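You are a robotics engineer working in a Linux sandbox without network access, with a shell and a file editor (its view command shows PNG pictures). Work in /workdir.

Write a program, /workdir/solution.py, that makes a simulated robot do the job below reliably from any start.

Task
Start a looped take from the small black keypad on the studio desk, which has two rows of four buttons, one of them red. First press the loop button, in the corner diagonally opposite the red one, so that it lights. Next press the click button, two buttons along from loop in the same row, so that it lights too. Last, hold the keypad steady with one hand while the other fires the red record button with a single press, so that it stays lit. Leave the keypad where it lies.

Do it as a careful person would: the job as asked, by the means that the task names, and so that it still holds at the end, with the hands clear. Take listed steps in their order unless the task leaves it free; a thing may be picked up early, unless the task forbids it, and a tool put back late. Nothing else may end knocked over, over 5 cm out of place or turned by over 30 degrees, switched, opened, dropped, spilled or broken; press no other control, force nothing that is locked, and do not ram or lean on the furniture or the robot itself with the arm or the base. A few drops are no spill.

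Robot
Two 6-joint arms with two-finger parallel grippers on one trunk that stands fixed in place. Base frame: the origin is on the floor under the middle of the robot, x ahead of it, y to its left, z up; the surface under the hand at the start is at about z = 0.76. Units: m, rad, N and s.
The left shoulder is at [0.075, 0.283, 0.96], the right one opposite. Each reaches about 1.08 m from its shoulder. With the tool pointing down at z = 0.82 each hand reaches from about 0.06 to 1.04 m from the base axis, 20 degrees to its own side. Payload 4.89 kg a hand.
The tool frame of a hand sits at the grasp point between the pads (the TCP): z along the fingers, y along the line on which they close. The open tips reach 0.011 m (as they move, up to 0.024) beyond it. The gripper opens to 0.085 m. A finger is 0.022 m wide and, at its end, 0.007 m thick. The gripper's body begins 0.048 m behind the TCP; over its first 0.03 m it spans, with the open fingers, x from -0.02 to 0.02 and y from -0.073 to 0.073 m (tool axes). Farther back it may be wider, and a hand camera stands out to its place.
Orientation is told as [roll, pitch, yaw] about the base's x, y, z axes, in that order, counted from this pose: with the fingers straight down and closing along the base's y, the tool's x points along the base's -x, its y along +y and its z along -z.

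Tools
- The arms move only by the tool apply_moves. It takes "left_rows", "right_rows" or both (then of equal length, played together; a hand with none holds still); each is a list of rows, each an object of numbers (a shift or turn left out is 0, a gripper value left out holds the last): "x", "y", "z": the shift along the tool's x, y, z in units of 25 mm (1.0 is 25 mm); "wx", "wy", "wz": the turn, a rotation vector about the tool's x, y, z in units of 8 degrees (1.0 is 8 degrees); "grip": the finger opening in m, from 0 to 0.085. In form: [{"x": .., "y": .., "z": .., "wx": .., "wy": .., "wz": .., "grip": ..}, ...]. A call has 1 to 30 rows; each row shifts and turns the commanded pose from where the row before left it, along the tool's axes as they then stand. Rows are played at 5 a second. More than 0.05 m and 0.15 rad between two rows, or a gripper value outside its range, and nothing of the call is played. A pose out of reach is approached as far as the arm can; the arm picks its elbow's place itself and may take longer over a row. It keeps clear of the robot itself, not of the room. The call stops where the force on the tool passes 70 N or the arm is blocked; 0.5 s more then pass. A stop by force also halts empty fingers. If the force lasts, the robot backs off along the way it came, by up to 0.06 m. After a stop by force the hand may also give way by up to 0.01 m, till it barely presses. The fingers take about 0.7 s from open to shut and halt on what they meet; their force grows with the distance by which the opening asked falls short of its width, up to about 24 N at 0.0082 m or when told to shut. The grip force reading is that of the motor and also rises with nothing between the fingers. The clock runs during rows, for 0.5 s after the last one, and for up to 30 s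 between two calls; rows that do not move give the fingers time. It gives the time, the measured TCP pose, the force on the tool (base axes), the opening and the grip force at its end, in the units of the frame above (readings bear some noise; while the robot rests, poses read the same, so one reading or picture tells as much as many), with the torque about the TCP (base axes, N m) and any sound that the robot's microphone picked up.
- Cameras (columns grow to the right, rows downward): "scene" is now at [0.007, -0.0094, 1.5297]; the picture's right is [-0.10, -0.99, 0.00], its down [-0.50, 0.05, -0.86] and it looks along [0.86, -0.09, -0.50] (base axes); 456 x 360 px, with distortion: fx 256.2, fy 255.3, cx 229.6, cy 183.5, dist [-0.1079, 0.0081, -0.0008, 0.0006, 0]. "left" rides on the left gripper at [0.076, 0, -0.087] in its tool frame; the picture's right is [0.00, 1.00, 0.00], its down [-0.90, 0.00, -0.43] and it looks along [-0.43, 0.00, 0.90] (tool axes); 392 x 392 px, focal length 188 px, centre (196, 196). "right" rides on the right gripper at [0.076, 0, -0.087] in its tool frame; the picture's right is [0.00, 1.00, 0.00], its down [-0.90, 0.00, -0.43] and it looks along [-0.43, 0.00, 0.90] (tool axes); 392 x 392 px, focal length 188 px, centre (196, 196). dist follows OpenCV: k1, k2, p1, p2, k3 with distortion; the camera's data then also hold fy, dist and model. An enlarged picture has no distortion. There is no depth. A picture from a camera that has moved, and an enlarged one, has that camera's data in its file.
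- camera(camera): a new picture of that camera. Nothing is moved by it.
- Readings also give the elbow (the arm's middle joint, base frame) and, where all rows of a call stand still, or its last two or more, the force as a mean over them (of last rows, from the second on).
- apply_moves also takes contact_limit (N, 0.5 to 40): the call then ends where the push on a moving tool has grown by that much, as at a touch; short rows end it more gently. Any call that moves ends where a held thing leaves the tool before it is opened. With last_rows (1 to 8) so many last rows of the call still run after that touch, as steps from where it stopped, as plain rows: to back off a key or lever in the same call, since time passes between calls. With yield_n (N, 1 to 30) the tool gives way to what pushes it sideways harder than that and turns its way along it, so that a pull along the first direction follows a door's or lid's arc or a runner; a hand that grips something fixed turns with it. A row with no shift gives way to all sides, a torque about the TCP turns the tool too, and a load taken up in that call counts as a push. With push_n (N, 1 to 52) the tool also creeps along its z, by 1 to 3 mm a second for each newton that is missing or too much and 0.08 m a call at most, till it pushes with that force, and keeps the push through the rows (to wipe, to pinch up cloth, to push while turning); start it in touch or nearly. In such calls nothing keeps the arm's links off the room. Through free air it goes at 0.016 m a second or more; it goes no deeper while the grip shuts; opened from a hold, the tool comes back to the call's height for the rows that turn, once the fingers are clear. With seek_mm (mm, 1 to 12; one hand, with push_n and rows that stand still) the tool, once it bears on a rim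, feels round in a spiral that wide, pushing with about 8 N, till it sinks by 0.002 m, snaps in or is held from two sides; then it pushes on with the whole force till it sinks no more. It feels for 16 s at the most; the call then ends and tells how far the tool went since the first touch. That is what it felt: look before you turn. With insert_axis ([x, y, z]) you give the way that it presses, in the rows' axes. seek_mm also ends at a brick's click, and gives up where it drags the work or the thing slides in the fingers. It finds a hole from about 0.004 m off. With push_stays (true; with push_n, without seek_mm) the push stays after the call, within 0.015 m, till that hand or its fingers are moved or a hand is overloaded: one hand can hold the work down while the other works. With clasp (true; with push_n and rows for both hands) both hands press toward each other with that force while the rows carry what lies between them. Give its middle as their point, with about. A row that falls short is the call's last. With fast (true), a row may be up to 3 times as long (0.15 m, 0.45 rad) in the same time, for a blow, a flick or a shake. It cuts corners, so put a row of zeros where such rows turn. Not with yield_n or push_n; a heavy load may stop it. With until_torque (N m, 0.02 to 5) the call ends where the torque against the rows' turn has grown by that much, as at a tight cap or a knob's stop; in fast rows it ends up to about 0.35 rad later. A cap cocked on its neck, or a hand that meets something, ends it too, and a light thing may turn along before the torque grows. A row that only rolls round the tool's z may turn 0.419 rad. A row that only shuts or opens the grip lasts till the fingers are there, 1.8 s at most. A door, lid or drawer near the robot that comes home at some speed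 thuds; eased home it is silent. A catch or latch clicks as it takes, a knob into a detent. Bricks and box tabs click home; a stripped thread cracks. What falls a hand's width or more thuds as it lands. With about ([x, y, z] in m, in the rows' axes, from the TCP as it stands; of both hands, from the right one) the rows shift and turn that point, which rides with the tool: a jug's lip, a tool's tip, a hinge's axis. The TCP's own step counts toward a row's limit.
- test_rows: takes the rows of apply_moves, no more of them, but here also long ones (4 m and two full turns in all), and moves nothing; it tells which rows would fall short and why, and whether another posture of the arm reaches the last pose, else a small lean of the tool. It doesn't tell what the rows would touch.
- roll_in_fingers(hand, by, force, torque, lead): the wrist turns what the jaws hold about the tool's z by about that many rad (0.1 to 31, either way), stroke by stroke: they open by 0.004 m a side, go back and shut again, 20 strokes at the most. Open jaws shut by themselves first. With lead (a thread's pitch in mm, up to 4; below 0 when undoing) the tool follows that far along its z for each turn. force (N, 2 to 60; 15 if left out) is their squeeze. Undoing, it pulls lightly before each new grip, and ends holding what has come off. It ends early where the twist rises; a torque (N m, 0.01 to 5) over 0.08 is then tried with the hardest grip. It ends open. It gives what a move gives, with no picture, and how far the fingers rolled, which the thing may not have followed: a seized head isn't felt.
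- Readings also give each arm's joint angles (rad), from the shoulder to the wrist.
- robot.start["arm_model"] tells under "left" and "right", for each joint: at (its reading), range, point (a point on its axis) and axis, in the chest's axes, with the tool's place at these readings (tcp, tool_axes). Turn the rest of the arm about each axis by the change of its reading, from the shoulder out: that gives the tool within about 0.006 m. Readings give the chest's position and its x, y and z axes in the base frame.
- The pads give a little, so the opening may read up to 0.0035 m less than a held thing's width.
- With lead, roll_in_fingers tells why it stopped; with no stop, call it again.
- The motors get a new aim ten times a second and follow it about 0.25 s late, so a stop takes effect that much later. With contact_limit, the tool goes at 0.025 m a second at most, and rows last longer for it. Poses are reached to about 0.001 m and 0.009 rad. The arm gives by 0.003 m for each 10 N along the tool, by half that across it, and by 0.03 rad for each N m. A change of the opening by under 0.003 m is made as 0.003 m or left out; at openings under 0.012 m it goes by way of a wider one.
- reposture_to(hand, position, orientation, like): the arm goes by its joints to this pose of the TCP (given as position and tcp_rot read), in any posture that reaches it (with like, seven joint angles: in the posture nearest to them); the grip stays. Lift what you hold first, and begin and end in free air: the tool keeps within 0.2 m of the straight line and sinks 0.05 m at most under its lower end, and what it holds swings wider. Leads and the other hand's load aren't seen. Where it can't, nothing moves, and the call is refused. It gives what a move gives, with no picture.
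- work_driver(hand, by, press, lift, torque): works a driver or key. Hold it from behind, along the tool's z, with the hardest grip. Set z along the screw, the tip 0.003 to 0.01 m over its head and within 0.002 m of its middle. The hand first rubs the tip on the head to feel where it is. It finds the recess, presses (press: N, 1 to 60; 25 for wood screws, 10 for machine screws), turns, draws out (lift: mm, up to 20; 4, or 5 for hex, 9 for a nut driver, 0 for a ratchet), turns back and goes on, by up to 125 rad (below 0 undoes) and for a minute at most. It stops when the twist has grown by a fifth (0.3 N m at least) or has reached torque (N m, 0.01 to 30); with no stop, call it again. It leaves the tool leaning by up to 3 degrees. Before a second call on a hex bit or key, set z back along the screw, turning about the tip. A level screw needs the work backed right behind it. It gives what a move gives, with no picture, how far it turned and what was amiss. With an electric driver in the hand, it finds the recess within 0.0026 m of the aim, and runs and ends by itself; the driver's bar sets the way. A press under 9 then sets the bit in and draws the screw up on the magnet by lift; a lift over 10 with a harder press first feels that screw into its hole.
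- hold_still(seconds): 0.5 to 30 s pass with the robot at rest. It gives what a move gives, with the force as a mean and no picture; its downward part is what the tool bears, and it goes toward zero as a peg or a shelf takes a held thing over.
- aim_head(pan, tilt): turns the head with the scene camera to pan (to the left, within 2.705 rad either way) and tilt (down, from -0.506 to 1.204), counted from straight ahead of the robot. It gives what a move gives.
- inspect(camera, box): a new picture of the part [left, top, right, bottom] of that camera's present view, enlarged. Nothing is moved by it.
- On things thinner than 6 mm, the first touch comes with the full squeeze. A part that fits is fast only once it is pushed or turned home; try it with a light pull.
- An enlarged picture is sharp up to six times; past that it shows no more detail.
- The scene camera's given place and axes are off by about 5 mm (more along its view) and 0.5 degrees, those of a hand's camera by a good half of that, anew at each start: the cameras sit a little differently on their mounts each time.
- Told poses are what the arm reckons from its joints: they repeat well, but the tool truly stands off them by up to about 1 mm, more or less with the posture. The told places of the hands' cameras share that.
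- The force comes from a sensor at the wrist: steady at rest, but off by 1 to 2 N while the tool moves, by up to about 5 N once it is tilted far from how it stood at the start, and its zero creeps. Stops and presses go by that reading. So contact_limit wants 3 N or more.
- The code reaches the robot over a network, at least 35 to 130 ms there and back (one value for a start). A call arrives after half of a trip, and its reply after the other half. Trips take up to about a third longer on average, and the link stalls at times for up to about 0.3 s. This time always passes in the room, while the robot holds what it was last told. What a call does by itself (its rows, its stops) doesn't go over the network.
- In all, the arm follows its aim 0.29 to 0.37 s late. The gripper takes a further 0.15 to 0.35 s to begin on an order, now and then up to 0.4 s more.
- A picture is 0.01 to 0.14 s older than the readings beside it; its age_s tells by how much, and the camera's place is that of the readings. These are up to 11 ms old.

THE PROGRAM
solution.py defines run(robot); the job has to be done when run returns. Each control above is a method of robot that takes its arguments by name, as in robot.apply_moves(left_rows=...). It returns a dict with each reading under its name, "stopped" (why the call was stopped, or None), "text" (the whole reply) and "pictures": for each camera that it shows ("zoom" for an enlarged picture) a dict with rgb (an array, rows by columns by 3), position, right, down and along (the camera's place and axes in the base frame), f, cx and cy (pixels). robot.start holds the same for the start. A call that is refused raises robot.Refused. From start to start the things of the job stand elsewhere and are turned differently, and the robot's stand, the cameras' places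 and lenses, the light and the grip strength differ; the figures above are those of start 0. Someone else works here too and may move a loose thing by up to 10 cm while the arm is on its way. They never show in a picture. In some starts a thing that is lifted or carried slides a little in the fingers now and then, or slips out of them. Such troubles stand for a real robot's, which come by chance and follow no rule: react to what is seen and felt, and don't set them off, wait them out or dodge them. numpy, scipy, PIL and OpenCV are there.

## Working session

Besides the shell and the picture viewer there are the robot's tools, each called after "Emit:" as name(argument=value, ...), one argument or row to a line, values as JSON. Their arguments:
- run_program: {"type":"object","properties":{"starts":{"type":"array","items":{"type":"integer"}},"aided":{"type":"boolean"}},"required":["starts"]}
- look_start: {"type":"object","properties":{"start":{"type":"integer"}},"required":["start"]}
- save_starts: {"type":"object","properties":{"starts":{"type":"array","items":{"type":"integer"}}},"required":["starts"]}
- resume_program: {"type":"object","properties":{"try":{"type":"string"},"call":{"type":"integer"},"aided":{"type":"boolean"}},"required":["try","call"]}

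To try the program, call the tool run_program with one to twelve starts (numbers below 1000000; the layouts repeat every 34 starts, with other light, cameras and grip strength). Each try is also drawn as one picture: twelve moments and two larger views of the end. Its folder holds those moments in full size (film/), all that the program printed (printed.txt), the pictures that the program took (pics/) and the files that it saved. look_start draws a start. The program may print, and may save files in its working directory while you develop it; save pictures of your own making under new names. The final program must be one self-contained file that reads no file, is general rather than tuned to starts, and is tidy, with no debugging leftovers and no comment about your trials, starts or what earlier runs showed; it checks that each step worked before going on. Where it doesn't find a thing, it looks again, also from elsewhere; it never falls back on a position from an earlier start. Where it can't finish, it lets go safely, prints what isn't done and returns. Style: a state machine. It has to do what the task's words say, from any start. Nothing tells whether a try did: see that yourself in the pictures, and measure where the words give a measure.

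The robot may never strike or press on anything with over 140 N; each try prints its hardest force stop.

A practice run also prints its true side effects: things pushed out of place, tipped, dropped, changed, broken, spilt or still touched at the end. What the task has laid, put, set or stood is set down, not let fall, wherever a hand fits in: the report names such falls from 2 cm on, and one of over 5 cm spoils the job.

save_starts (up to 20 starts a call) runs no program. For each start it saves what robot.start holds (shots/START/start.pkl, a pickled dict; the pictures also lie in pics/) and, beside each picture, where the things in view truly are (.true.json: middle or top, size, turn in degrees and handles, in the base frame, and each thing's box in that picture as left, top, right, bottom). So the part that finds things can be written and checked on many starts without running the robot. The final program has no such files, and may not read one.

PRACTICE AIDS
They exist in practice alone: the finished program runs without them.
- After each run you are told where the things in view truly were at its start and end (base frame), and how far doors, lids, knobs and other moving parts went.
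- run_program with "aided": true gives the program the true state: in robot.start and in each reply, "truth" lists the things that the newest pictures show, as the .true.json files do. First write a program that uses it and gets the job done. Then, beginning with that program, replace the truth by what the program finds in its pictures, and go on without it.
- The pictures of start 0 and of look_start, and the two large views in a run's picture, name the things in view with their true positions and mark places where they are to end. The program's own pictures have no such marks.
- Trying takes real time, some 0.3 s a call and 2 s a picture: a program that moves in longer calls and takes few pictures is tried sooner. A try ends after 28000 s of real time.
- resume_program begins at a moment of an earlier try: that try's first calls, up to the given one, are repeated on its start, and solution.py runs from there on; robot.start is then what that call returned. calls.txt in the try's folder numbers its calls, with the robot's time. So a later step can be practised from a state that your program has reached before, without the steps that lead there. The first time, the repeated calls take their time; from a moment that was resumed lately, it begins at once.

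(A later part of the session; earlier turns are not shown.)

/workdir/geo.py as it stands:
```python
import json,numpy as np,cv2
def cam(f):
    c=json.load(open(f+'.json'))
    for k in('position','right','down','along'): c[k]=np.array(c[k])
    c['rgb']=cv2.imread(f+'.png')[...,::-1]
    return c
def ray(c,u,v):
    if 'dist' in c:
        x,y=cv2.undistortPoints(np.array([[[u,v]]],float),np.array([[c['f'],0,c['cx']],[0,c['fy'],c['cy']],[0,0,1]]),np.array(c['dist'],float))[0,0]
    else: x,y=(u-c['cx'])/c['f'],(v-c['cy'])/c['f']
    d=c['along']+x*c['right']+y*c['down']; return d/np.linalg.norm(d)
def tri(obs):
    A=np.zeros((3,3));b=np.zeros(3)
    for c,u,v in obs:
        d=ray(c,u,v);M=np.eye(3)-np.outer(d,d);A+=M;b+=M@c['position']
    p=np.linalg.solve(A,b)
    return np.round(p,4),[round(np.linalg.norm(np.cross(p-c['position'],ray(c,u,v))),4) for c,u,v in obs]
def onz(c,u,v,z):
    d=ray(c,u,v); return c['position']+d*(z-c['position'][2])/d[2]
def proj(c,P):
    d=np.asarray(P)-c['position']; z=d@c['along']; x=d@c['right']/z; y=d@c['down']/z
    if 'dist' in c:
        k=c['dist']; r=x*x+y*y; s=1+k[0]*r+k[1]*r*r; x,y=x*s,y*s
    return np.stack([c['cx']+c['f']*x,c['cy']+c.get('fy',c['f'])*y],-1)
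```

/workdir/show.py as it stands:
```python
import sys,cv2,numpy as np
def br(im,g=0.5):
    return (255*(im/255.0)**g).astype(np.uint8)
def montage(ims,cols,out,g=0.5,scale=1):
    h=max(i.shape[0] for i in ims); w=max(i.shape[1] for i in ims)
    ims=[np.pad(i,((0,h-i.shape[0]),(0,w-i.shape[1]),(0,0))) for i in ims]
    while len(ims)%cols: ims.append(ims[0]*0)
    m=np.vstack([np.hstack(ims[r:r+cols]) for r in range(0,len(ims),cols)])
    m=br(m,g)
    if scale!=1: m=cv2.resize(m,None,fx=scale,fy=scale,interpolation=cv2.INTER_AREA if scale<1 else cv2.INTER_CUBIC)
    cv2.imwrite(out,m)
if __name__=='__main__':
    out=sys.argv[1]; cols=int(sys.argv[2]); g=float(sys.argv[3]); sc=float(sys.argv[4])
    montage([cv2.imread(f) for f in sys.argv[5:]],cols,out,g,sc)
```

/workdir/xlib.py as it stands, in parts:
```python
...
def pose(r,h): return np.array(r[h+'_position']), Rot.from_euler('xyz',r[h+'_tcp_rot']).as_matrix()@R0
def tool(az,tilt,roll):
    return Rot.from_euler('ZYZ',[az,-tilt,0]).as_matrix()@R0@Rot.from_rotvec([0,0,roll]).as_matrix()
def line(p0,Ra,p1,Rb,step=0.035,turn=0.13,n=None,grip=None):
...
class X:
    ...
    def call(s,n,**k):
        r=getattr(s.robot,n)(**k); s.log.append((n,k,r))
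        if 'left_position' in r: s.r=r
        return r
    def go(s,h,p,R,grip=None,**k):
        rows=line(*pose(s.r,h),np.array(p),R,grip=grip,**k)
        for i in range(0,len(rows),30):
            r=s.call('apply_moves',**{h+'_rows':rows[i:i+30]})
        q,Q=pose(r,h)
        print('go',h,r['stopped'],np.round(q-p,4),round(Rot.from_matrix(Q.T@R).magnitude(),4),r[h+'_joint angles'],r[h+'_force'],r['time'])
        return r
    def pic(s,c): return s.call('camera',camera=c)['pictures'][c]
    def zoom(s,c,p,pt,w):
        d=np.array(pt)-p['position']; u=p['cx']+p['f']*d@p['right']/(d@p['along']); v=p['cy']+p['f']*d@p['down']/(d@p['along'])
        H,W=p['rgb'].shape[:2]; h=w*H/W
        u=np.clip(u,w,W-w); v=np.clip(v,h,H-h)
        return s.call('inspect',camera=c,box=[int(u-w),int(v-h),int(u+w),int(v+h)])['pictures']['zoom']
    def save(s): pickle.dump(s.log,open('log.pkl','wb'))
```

View /tmp/a.png

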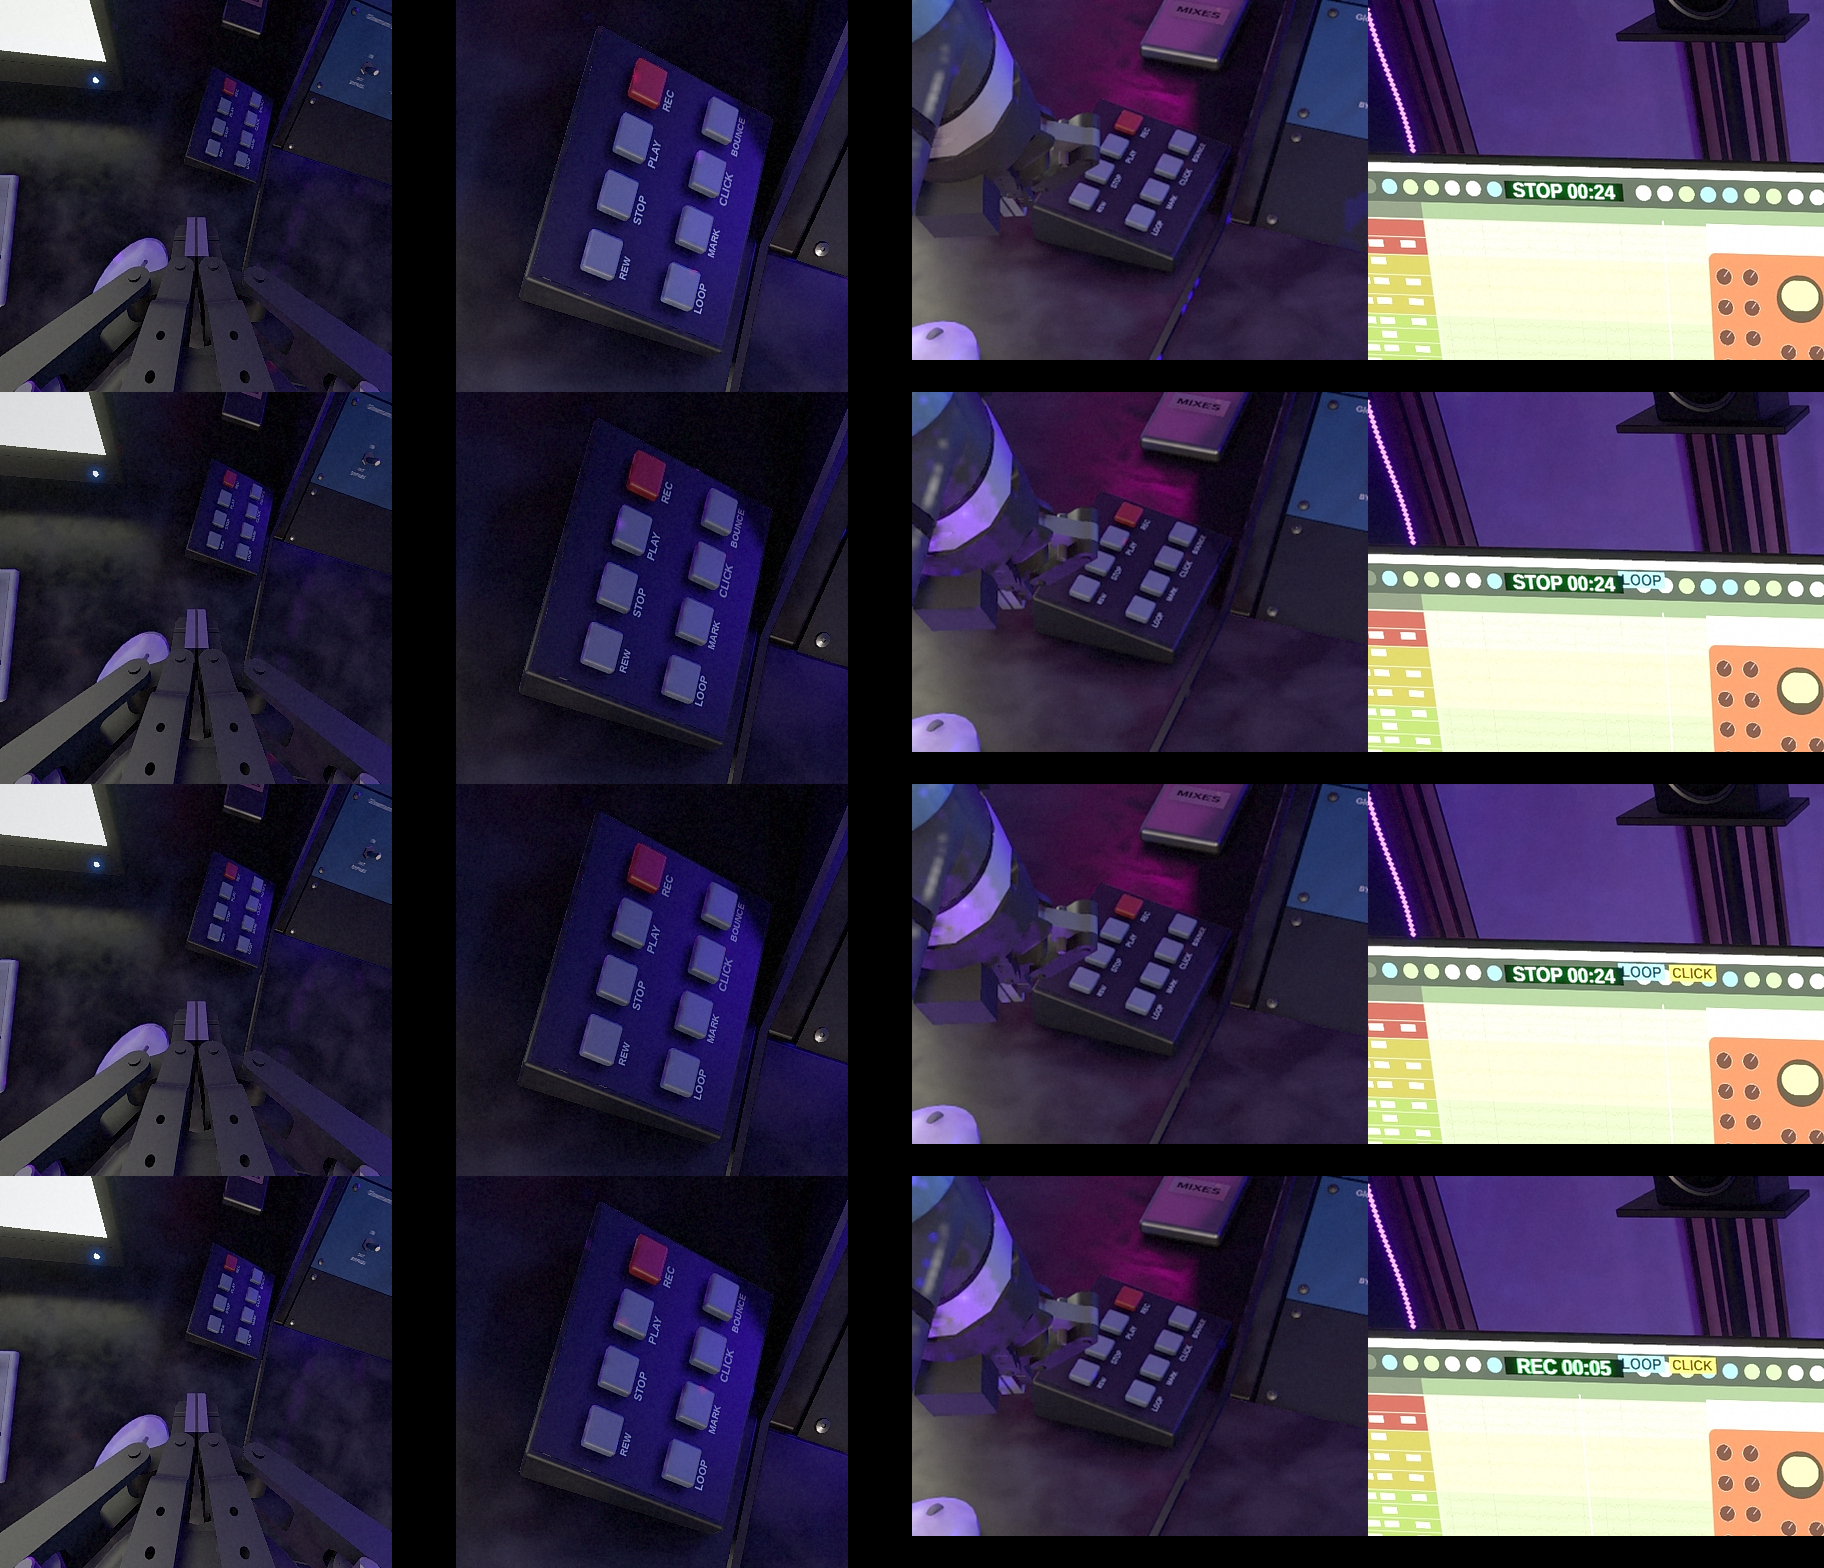

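```bash
cd /workdir; python3 - <<'E'
from geo import *
import glob
from scipy.spatial.transform import Rotation as Rot
fs=sorted(glob.glob('runs/006_start0/pics/*.png'))[4:]
K=Rot.from_euler('ZX',[-17,10],degrees=True).as_matrix(); o=np.array([0.928,0.036,0.786])
B=np.array([[x,y,0] for y in(.018,-.018) for x in(-.039,-.013,.013,.039)])@K.T+o
for f in fs[1::4]:
    c=cam(f[:-4]); uv=proj(c,B+[-0.001,0.001,0])
    print(f[-12:],[tuple(c['rgb'][int(v)-6:int(v)+7,int(u)-6:int(u)+7].mean((0,1)).round().astype(int).tolist()) for u,v in uv])
print(fs[3::4])
E
python3 show.py /tmp/a.png 2 1 2 $(ls runs/006_start0/pics/*.png | tail -n +5 | awk 'NR%4==0')
```

```text
007_zoom.png [(56, 57, 116), (52, 55, 117), (50, 52, 116), (73, 12, 45), (57, 59, 130), (58, 58, 142), (55, 55, 140), (52, 51, 125)]
017_zoom.png [(43, 43, 93), (42, 42, 95), (40, 40, 96), (54, 7, 35), (43, 44, 103), (44, 43, 113), (41, 40, 111), (38, 38, 99)]
028_zoom.png [(41, 42, 93), (40, 41, 97), (37, 38, 96), (51, 7, 48), (42, 43, 104), (43, 41, 117), (41, 38, 122), (40, 36, 119)]
038_zoom.png [(45, 45, 101), (43, 44, 104), (44, 42, 106), (57, 8, 53), (47, 49, 116), (48, 46, 129), (45, 42, 134), (43, 39, 128)]
['runs/006_start0/pics/009_zoom.png', 'runs/006_start0/pics/019_zoom.png', 'runs/006_start0/pics/030_zoom.png', 'runs/006_start0/pics/040_zoom.png']
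```

View /tmp/a.png

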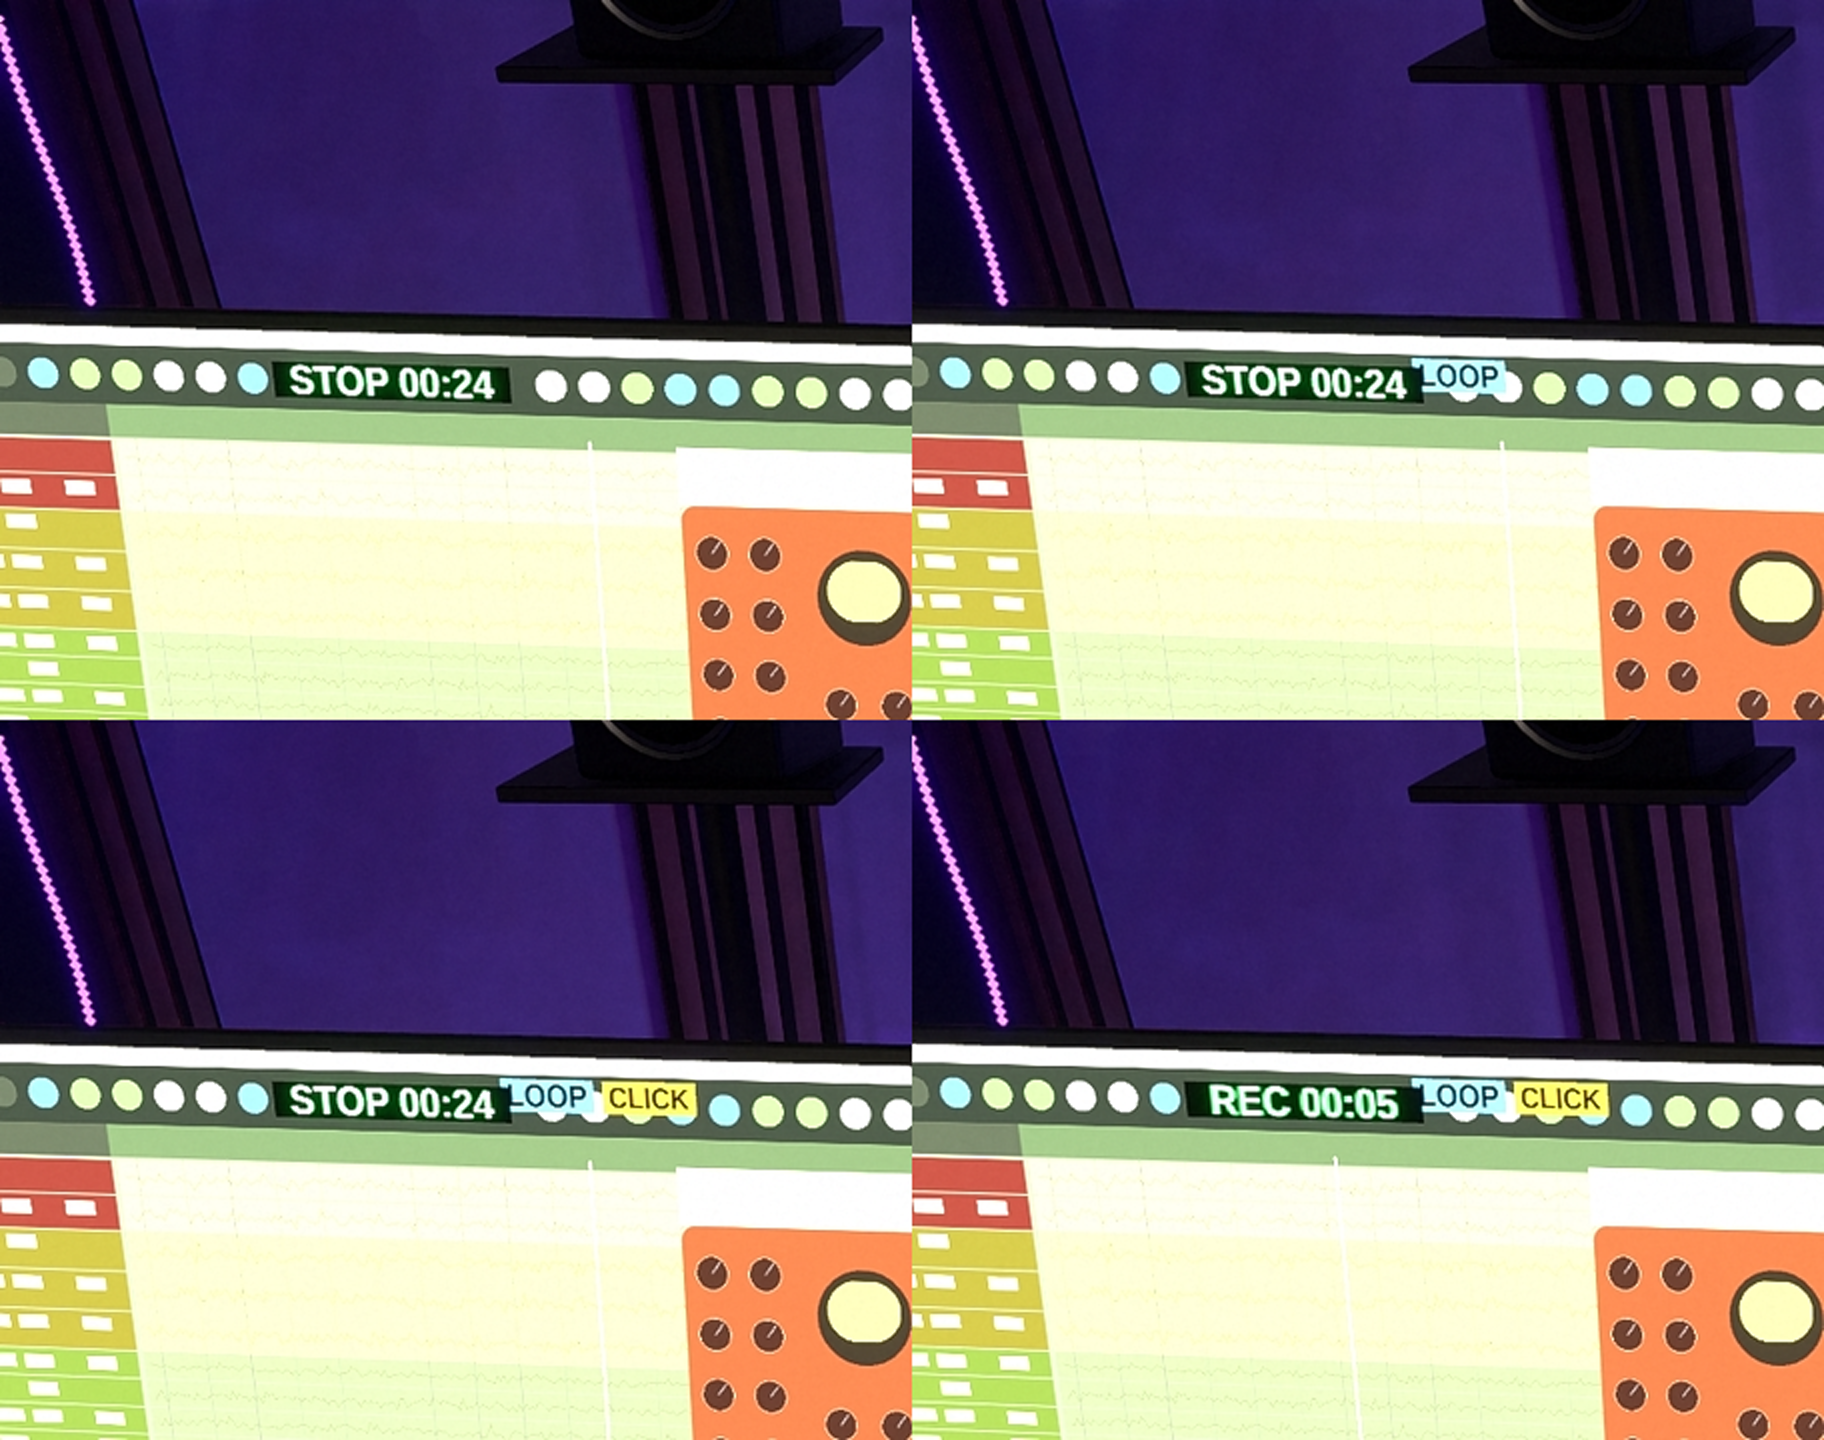

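View /workdir/runs/006_start0/film.png

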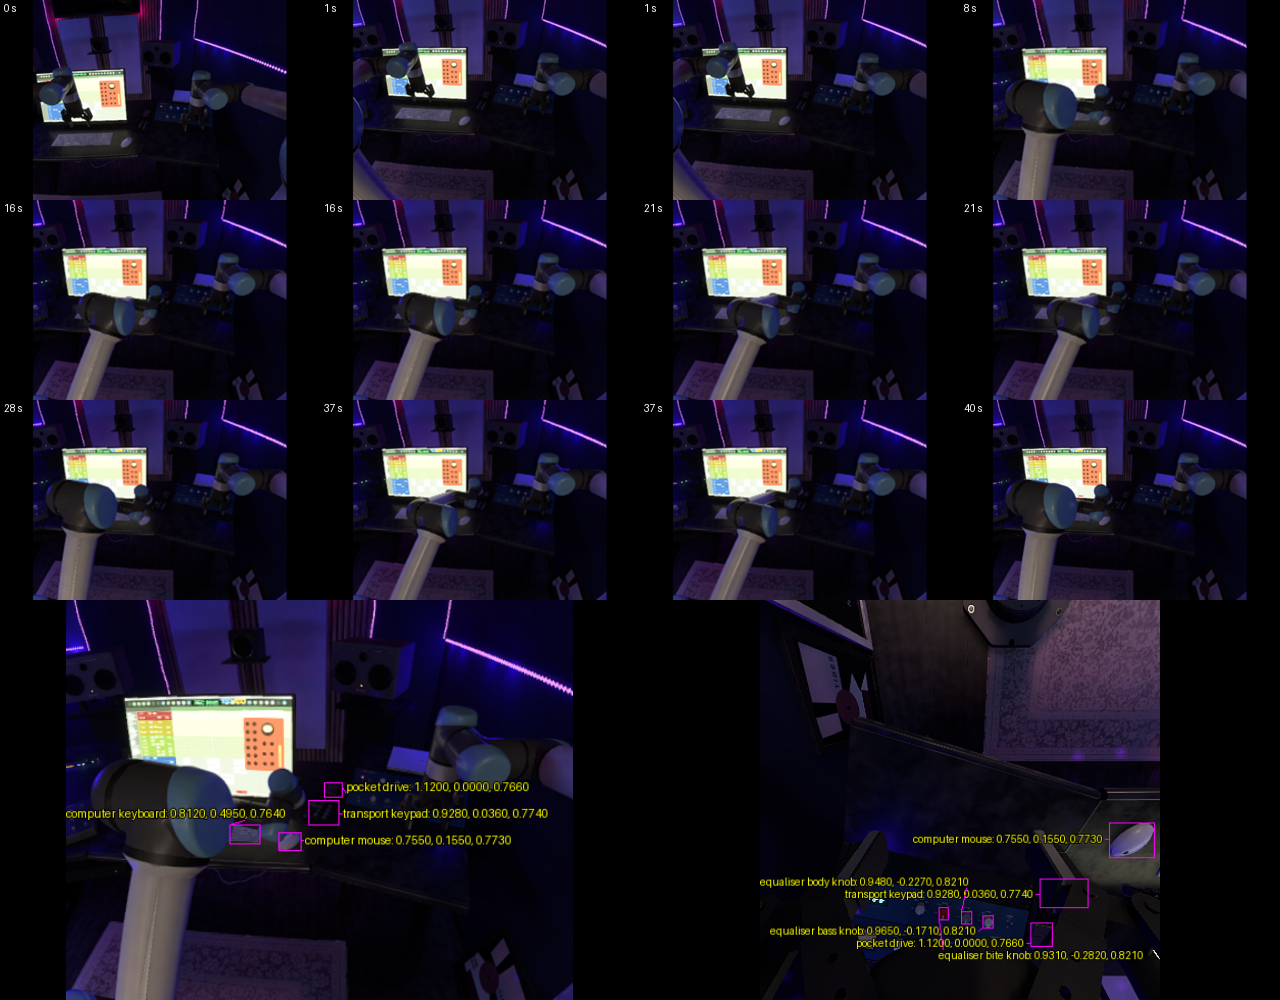

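```bash
cd /workdir; cat xlib.py > solution.py; cat >> solution.py <<'E'
def run(robot):
    x=X(robot)
    x.call('aim_head',pan=0.45,tilt=0.5)
    p=x.pic('scene')
    P=np.array([0.62,0.33,1.1])
    d=P+[0,0,0.08]-p['position']; az=np.arctan2(d[1],d[0]); el=np.arctan2(-d[2],np.hypot(d[0],d[1]))
    print(az,el)
    for roll in (0,np.pi/2):
        R=tool(az,-el,roll)
        x.go('left',P,R,grip=0.0,n=14)
        x.zoom('scene',p,P-0.05*R[:,2],45)
        x.zoom('scene',p,P,20)
    x.go('left',[0.6,0.38,0.95],tool(0,0.6,1.5))
    x.go('right',[0.6,-0.38,0.95],tool(0,0.6,-1.5))
    x.call('aim_head',pan=0.15,tilt=0.6)
    p=x.pic('scene')
    x.zoom('scene',p,[1.05,0.5,1.0],110)
    x.zoom('scene',p,[0.95,-0.15,0.8],76)
    x.go('left',[0.65,0.3,1.0],tool(0,1.1,2.9))
    x.pic('left')
    x.go('right',[0.7,-0.1,1.0],tool(0.6,1.2,-2.7))
    x.pic('right')
    x.save()
E
```

```text
(no output)
```

Emit:
run_program(
  starts=[0],
  aided=true,
)

```text
start 0: the program ran to its end; ended at 23 s after 18 calls; force stops 0; side effects: none; picture: runs/007_start0/film.png
truly, at the start (base frame, m): transport keypad middle [0.928, 0.036, 0.774], turned -17.0 degrees; keyboard arrow right key middle [0.763, 0.365, 0.77], slid to -0.0 (shut 0.0, open 0.002); keyboard arrow down key middle [0.763, 0.389, 0.77], slid to -0.0 (shut 0.0, open 0.002); keyboard arrow left key middle [0.764, 0.413, 0.77], slid to -0.0 (shut 0.0, open 0.002); keyboard number pad 0 key middle [0.786, 0.34, 0.77], slid to -0.0 (shut 0.0, open 0.002); keyboard number pad point key middle [0.785, 0.316, 0.77], slid to -0.0 (shut 0.0, open 0.002); keyboard arrow up key middle [0.787, 0.388, 0.77], slid to -0.0 (shut 0.0, open 0.002); keyboard number pad plus key middle [0.785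, 0.292, 0.77], slid to -0.0 (shut 0.0, open 0.002); undo key middle [0.764, 0.461, 0.77], slid to -0.0 (shut 0.0, open 0.002); keyboard number pad 1 key middle [0.809, 0.34, 0.77], slid to -0.0 (shut 0.0, open 0.002); keyboard number pad 2 key middle [0.809, 0.316, 0.77], slid to -0.0 (shut 0.0, open 0.002); keyboard number pad 3 key middle [0.808, 0.292, 0.77], slid to -0.0 (shut 0.0, open 0.002); keyboard star key middle [0.788, 0.46, 0.77], slid to -0.0 (shut 0.0, open 0.002); save key middle [0.811, 0.412, 0.77], slid to -0.0 (shut 0.0, open 0.002); keyboard number pad 4 key middle [0.832, 0.339, 0.77], slid to -0.0 (shut 0.0, open 0.002); keyboard number pad 5 key middle [0.832, 0.315, 0.77], slid to -0.0 (shut 0.0, open 0.002)
truly, at the end (base frame, m): transport loop button middle [0.886, 0.031, 0.781], slid to -0.0 (shut 0.0, open 0.003); transport click button middle [0.935, 0.016, 0.781], slid to -0.0 (shut 0.0, open 0.003); transport keypad middle [0.928, 0.036, 0.774], turned -17.0 degrees; transport record button middle [0.971, 0.042, 0.787], slid to -0.0 (shut 0.0, open 0.003); keyboard arrow right key middle [0.763, 0.365, 0.77], slid to -0.0 (shut 0.0, open 0.002); keyboard number pad plus key middle [0.785, 0.292, 0.77], slid to -0.0 (shut 0.0, open 0.002); keyboard number pad point key middle [0.785, 0.316, 0.77], slid to -0.0 (shut 0.0, open 0.002); keyboard number pad 0 key middle [0.786, 0.34, 0.77], slid to -0.0 (shut 0.0, open 0.002); keyboard arrow down key middle [0.763, 0.389, 0.77], slid to -0.0 (shut 0.0, open 0.002); keyboard number pad 3 key middle [0.808, 0.292, 0.77], slid to -0.0 (shut 0.0, open 0.002); keyboard number pad 2 key middle [0.809, 0.316, 0.77], slid to -0.0 (shut 0.0, open 0.002); keyboard arrow left key middle [0.764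, 0.413, 0.77], slid to -0.0 (shut 0.0, open 0.002); keyboard arrow up key middle [0.787, 0.388, 0.77], slid to -0.0 (shut 0.0, open 0.002); keyboard number pad 1 key middle [0.809, 0.34, 0.77], slid to -0.0 (shut 0.0, open 0.002); computer mouse middle [0.755, 0.155, 0.773], turned -125.0 degrees; keyboard number pad 6 key middle [0.831, 0.291, 0.77], slid to -0.0 (shut 0.0, open 0.002)
truly, parts that move: keyboard arrow right key slides from 0 (shut) to 2 (open) mm: -0 at the start, -0 to -0 on the way, -0 at the end; keyboard arrow down key slides from 0 (shut) to 2 (open) mm: -0 at the start, -0 to -0 on the way, -0 at the end; keyboard arrow left key slides from 0 (shut) to 2 (open) mm: -0 at the start, -0 to -0 on the way, -0 at the end; keyboard number pad 0 key slides from 0 (shut) to 2 (open) mm: -0 at the start, -0 to -0 on the way, -0 at the end; keyboard number pad point key slides from 0 (shut) to 2 (open) mm: -0 at the start, -0 to -0 on the way, -0 at the end; keyboard arrow up key slides from 0 (shut) to 2 (open) mm: -0 at the start, -0 to -0 on the way, -0 at the end; keyboard number pad plus key slides from 0 (shut) to 2 (open) mm: -0 at the start, -0 to -0 on the way, -0 at the end; undo key slides from 0 (shut) to 2 (open) mm: -0 at the start, -0 to -0 on the way, -0 at the end
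0.4355779347738028 0.4748064223281527
go left None [0.0002 0.0001 0.0004] 0.0047 [-0.138, 0.401, 0.0, 1.147, 1.094, 1.44, 0.269] [-0.8, 0.1, -0.6] 5.0
go left None [0.0002 0.0002 0.    ] 0.0053 [-0.141, 0.401, 0.0, 1.148, 1.093, 1.433, -1.306] [-1.1, 0.3, -0.7] 8.6
go left None [-0.0004 -0.0005  0.0005] 0.0033 [-0.239, 0.08, 0.0, 2.318, 2.981, 1.435, -1.702] [0.9, -0.9, 0.3] 11.2
go right None [ 0.     -0.0004  0.0005] 0.0028 [-0.239, 0.08, 0.0, 2.318, 2.983, 1.438, -1.7] [1.3, 0.3, -0.2] 14.6
go left None [ 0.0006  0.0005 -0.0002] 0.0027 [-0.04, 0.321, 0.0, 2.314, 3.735, 1.534, -2.918] [0.7, -0.5, -1.0] 19.1
go right None [-0.0002  0.0004  0.0002] 0.0039 [0.127, 0.545, 0.0, 2.019, 3.726, 1.134, -2.882] [3.7, -2.0, -2.8] 22.6
```

```bash
cd /workdir; python3 - <<'E'
import pickle,numpy as np,cv2
from geo import *
from xlib import *
import show
L=pickle.load(open('runs/007_start0/log.pkl','rb'))
ims=[];k=0;rest=[]
for n,kw,r in L:
    if 'left_position' in r: last=r
    if n=='inspect' and k<4:
        c=r['pictures']['zoom']; p,R=pose(last,'left')
        lat=R[:,1] if k<2 else R[:,0]
        s=0.0004 if k%2==0 else 0.0002
        a=(np.arange(700)-350)*s; b=np.arange(700)*s-(0.24 if k%2==0 else 0.10)
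        P=p+a[None,:,None]*lat+b[:,None,None]*R[:,2]
        uv=proj(c,P).astype(np.float32)
        im=show.br(cv2.remap(c['rgb'][...,::-1].copy(),uv[...,0],uv[...,1],cv2.INTER_CUBIC),0.5)
        for t in np.arange(-0.24,0.15,0.02):
            i=int(round((t-a[0])/s)); j=int(round((t-b[0])/s))
            cv2.line(im,(i,0),(i,699),(0,0,255) if abs(t)<1e-6 else (0,160,0),1);cv2.line(im,(0,j),(699,j),(0,0,255) if abs(t)<1e-6 else (0,160,0),1)
            cv2.putText(im,'%d'%round(t*1000),(i+2,12),0,0.4,(255,0,0)); cv2.putText(im,'%d'%round(t*1000),(2,j-2),0,0.4,(255,0,0))
        ims.append(im);k+=1
    elif r['pictures']: rest.append(list(r['pictures'].values())[0]['rgb'][...,::-1])
show.montage(ims,2,'/tmp/a.png',1,1.2)
show.montage(rest,3,'/tmp/b.png',0.6,1.4)
E
ls runs/007_start0/pics/*.png
```

```text
runs/007_start0/pics/000_left.png
runs/007_start0/pics/000_right.png
runs/007_start0/pics/000_scene.png
runs/007_start0/pics/002_scene.png
runs/007_start0/pics/004_zoom.png
runs/007_start0/pics/005_zoom.png
runs/007_start0/pics/008_zoom.png
runs/007_start0/pics/009_zoom.png
runs/007_start0/pics/014_scene.png
runs/007_start0/pics/015_zoom.png
runs/007_start0/pics/016_zoom.png
runs/007_start0/pics/018_left.png
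runs/007_start0/pics/021_right.png
```

View /tmp/a.png

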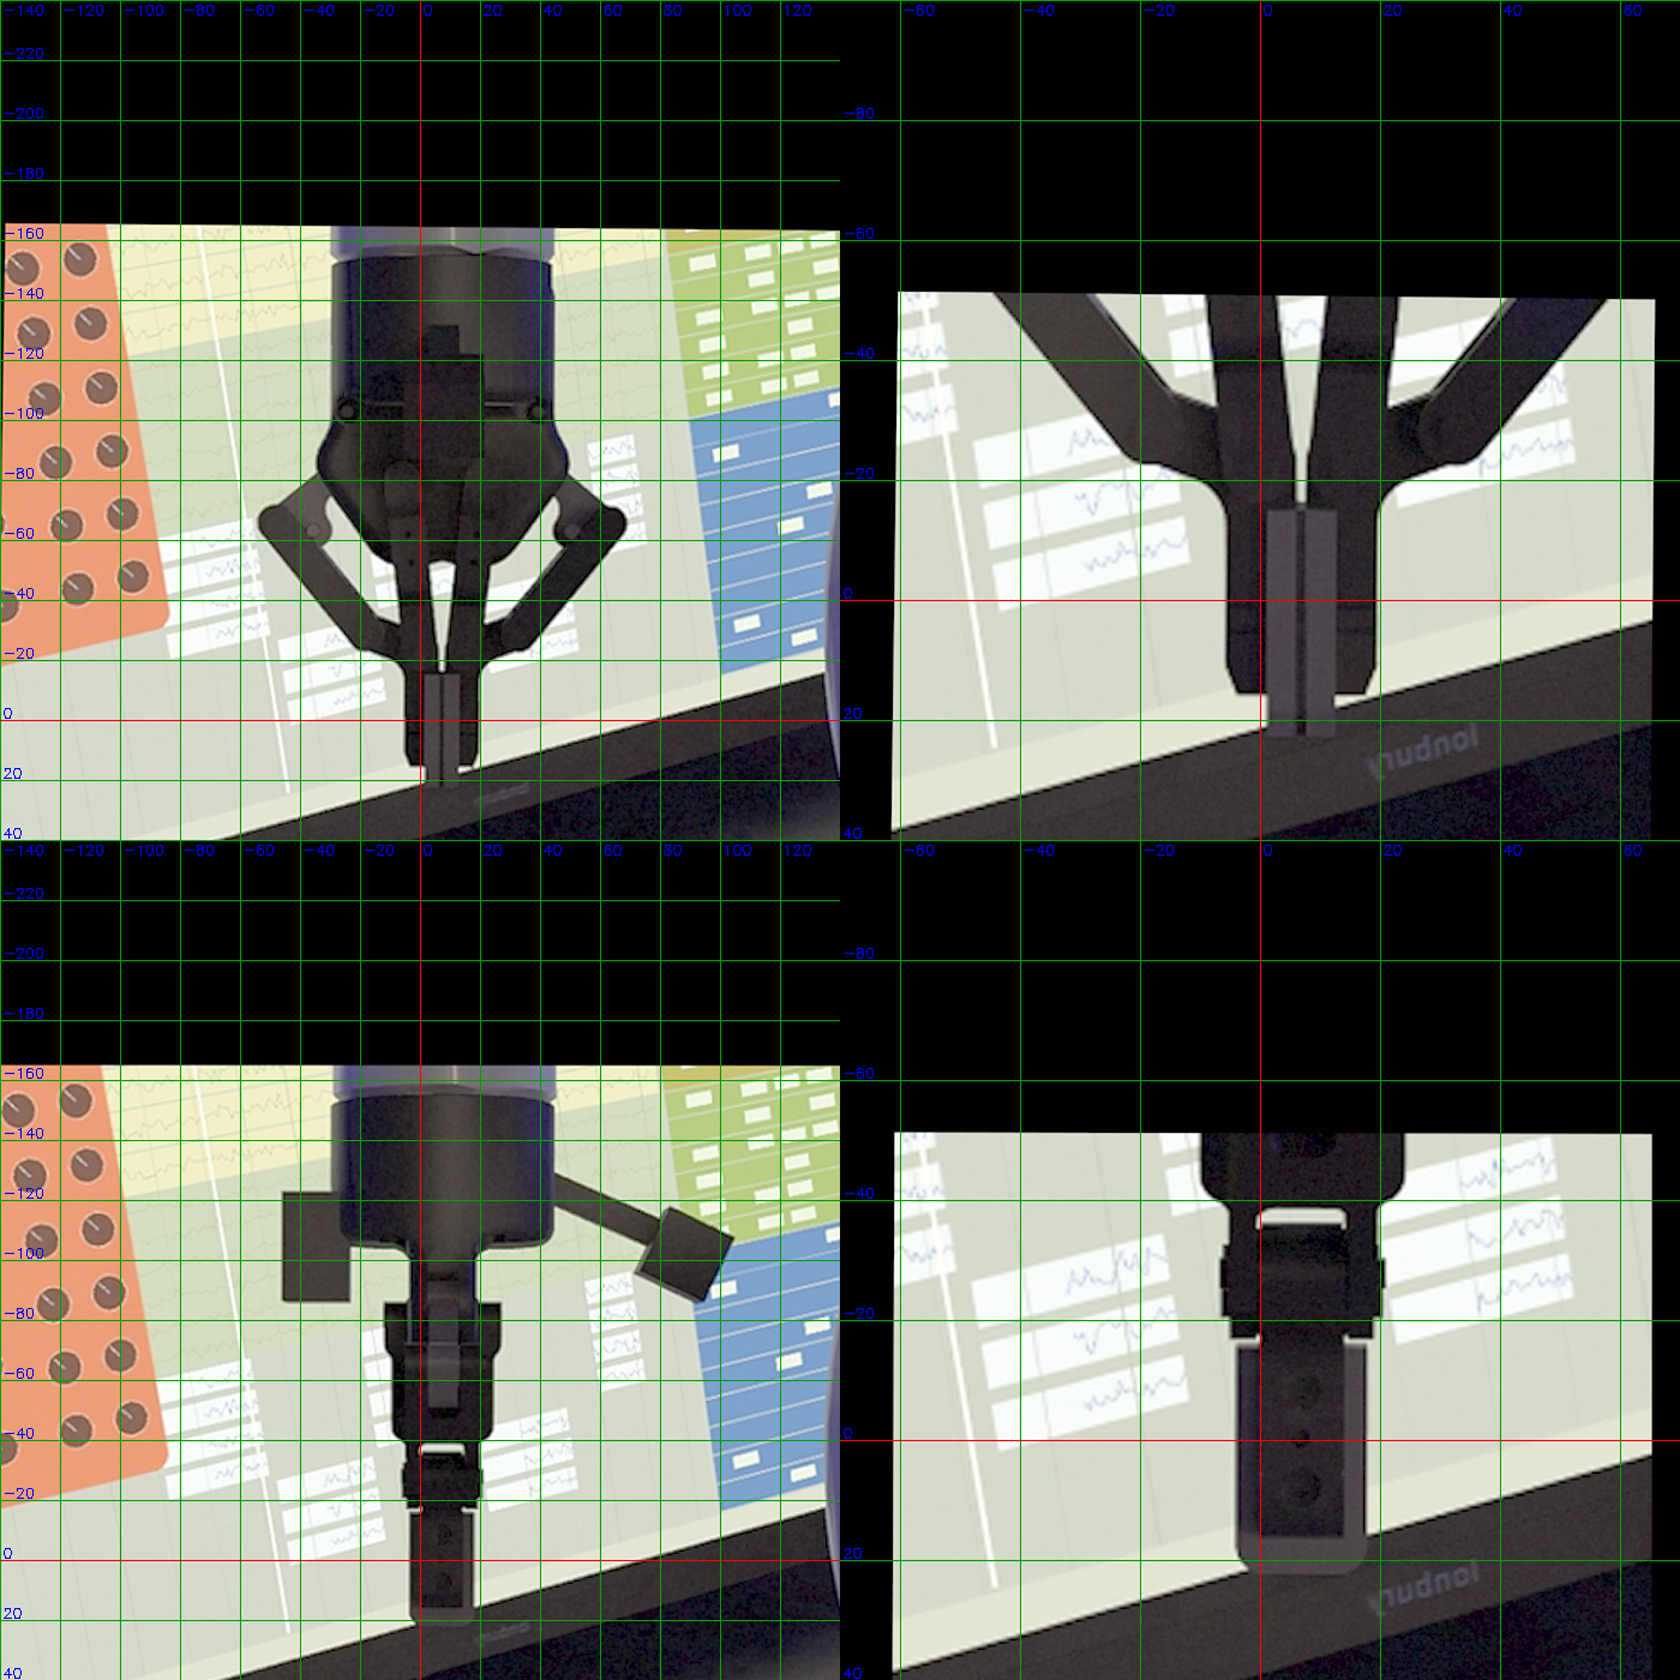

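View /tmp/b.png

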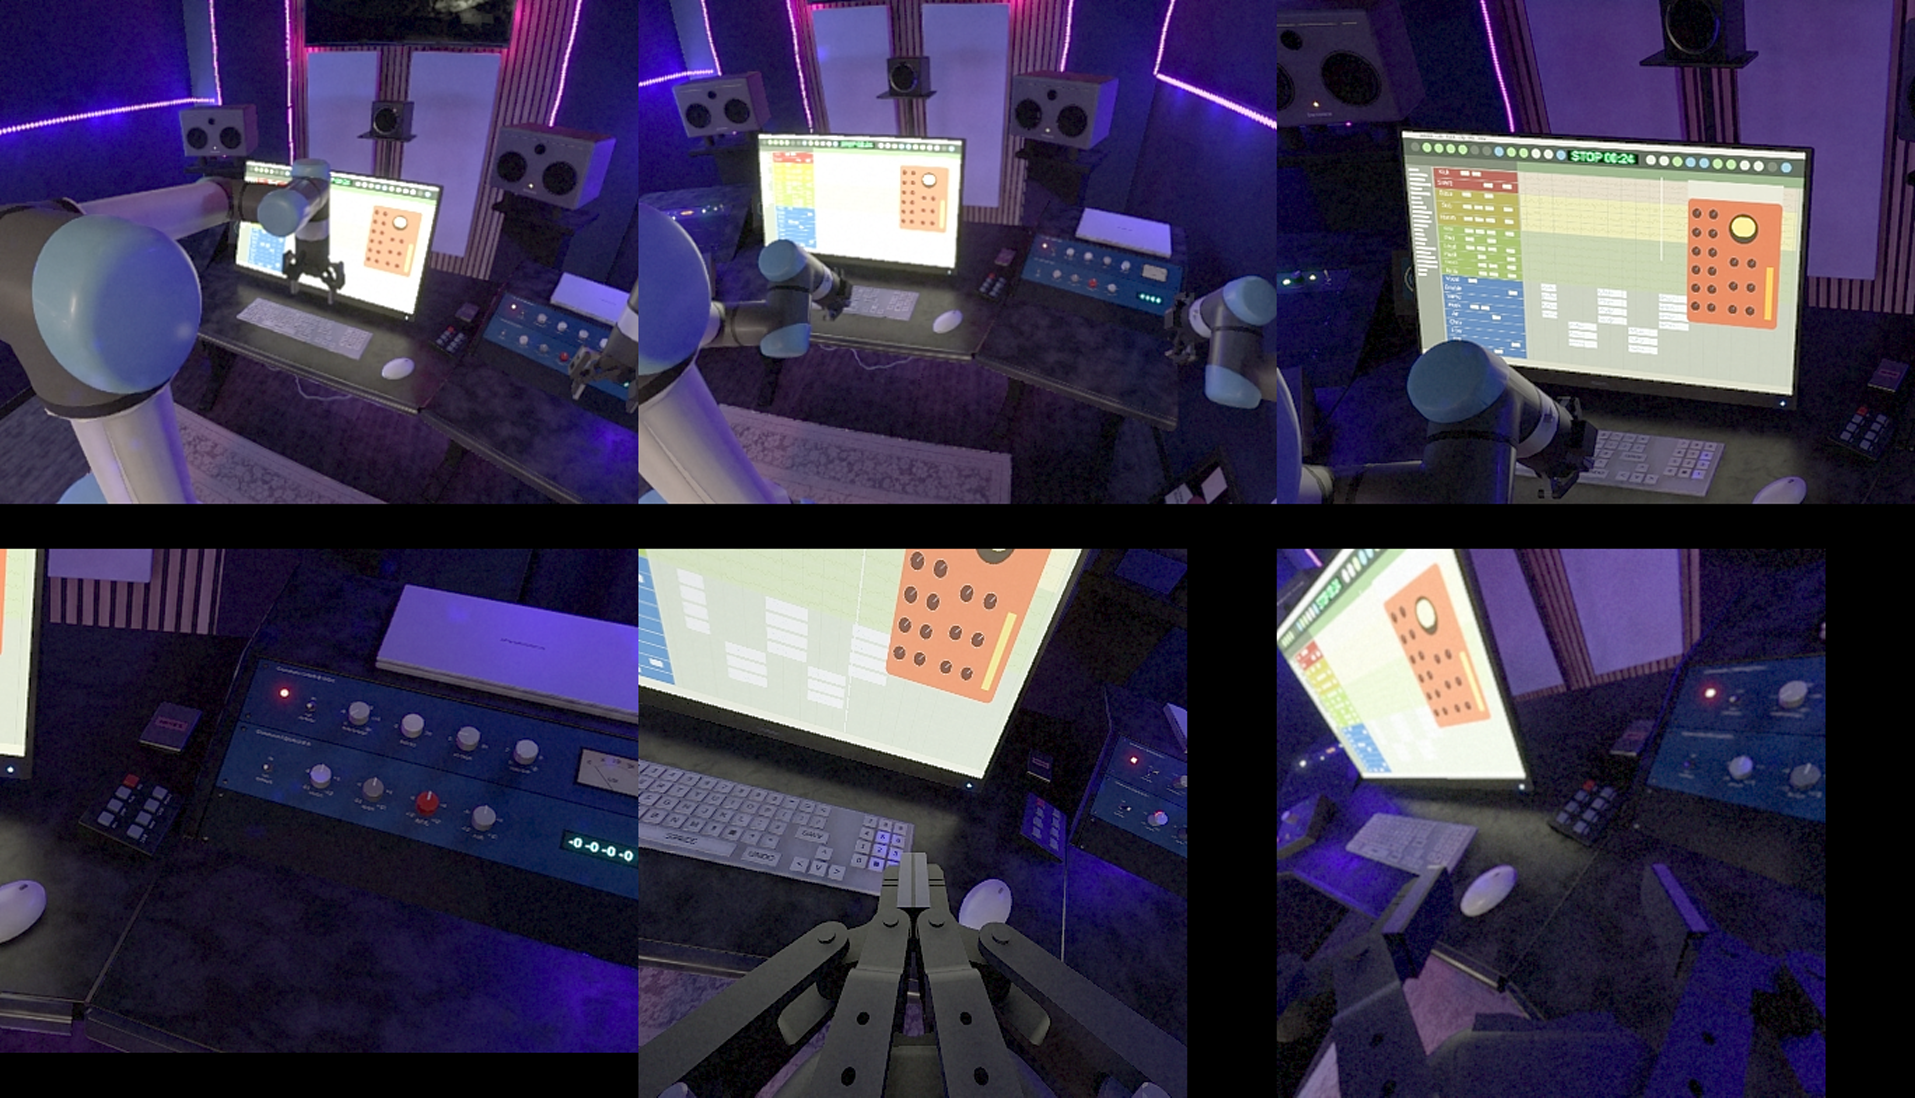

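```bash
cd /workdir; cat > /tmp/f.py <<'E'
import sys; sys.path.insert(0,'/workdir')
from geo import *
from scipy.optimize import least_squares
from scipy.spatial.transform import Rotation as Rot
P='runs/007_start0/pics/'
s=cam(P+'015_zoom'); l=cam(P+'018_left'); r=cam(P+'021_right'); a=cam('runs/004_start0/pics/015_left'); l2=cam('runs/004_start0/pics/011_left')
def edgepts(c,segs,thr=0.5):
    g=cv2.GaussianBlur(c['rgb'][...,1].astype(np.float32),(0,0),0.5)
    m=(g>70).astype(np.uint8)
    n,lab,st,_=cv2.connectedComponentsWithStats(m); k=1+np.argmax(st[1:,4])
    cn=max(cv2.findContours((lab==k).astype(np.uint8),cv2.RETR_EXTERNAL,cv2.CHAIN_APPROX_NONE)[0],key=len)
    return cv2.approxPolyDP(cv2.convexHull(cn),2,True)[:,0]
for c in (s,l,r,a,l2): print(edgepts(c,None).tolist())
E
python3 /tmp/f.py
```

```text
[[89, 94], [377, 109], [367, 281], [199, 294], [104, 252]]
[[316, 0], [245, 163], [0, 96], [0, 0]]
[[125, 0], [177, 163], [62, 163], [44, 140], [0, 68], [0, 57], [46, 0]]
[[119, 0], [126, 115], [0, 97], [0, 0]]
[[173, 0], [161, 86], [0, 42], [0, 0]]
```

```bash
cd /workdir; cat >> /tmp/f.py <<'E'
def corners(q):
    R=Rot.from_euler('ZY',q[3:5]).as_matrix()
    return q[:3]+np.array([[0,0,0],[0,0,q[6]],[0,q[5],q[6]],[0,q[5],0]])@R.T
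def ld(c,A,B,pt):
    n=np.cross(A-c['position'],B-c['position']);n/=np.linalg.norm(n); return ray(c,*pt)@n*190
def res(q):
    C=corners(q); o=[]
    o+=list((proj(s,C[:3])-[[367.5,281.5],[377.5,108.5],[88.5,93.5]]).ravel()*0.3)
    o+=list(proj(l,C[0])-[245.5,163.5])+list(proj(r,C[0])-[177.5,163.5])+list(proj(a,C[0])-[126.5,115.5])+list(proj(l2,C[0])-[161.5,86.5])
    o+=list(proj(r,C[3])-[61.5,163.5])
    o+=[ld(l,C[0],C[1],(316.5,0)),ld(r,C[0],C[1],(125.5,0)),ld(a,C[0],C[1],(119.5,0)),ld(l2,C[0],C[1],(173.5,0)),ld(l,C[0],C[3],(0,96.5)),ld(a,C[0],C[3],(0,97.5)),ld(l2,C[0],C[3],(0,42.5)),ld(r,C[1],C[2],(46,0)),ld(r,C[1],C[2],(0,57))]
    return np.array(o)
f=least_squares(res,[0.965,0.17,0.81,0,0.3,0.7,0.4]); print(np.round(f.x,4),np.round(f.fun,1)); print(corners(f.x))
E
python3 /tmp/f.py
```

```text
[[89, 94], [377, 109], [367, 281], [199, 294], [104, 252]]
[[316, 0], [245, 163], [0, 96], [0, 0]]
[[125, 0], [177, 163], [62, 163], [44, 140], [0, 68], [0, 57], [46, 0]]
[[119, 0], [126, 115], [0, 97], [0, 0]]
[[173, 0], [161, 86], [0, 42], [0, 0]]
[ 0.9654  0.171   0.8179 -0.0286  0.33    0.7356  0.4119] [ 0.7 -0.3  0.7 -0.6 -0.5 -0.7  0.1 -0.9 -0.3 -0.1  0.1  0.2  0.4  0.1
  0.7 -0.   0.5  0.6  0.2 -0.1  0.2  0.3  0.2  0.3  0.8]
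[[0.96542046 0.17098831 0.81794566]
 [1.09886007 0.16716574 1.20762374]
 [1.11992421 0.90247948 1.20762374]
 [0.9864846  0.90630206 0.81794566]]
```

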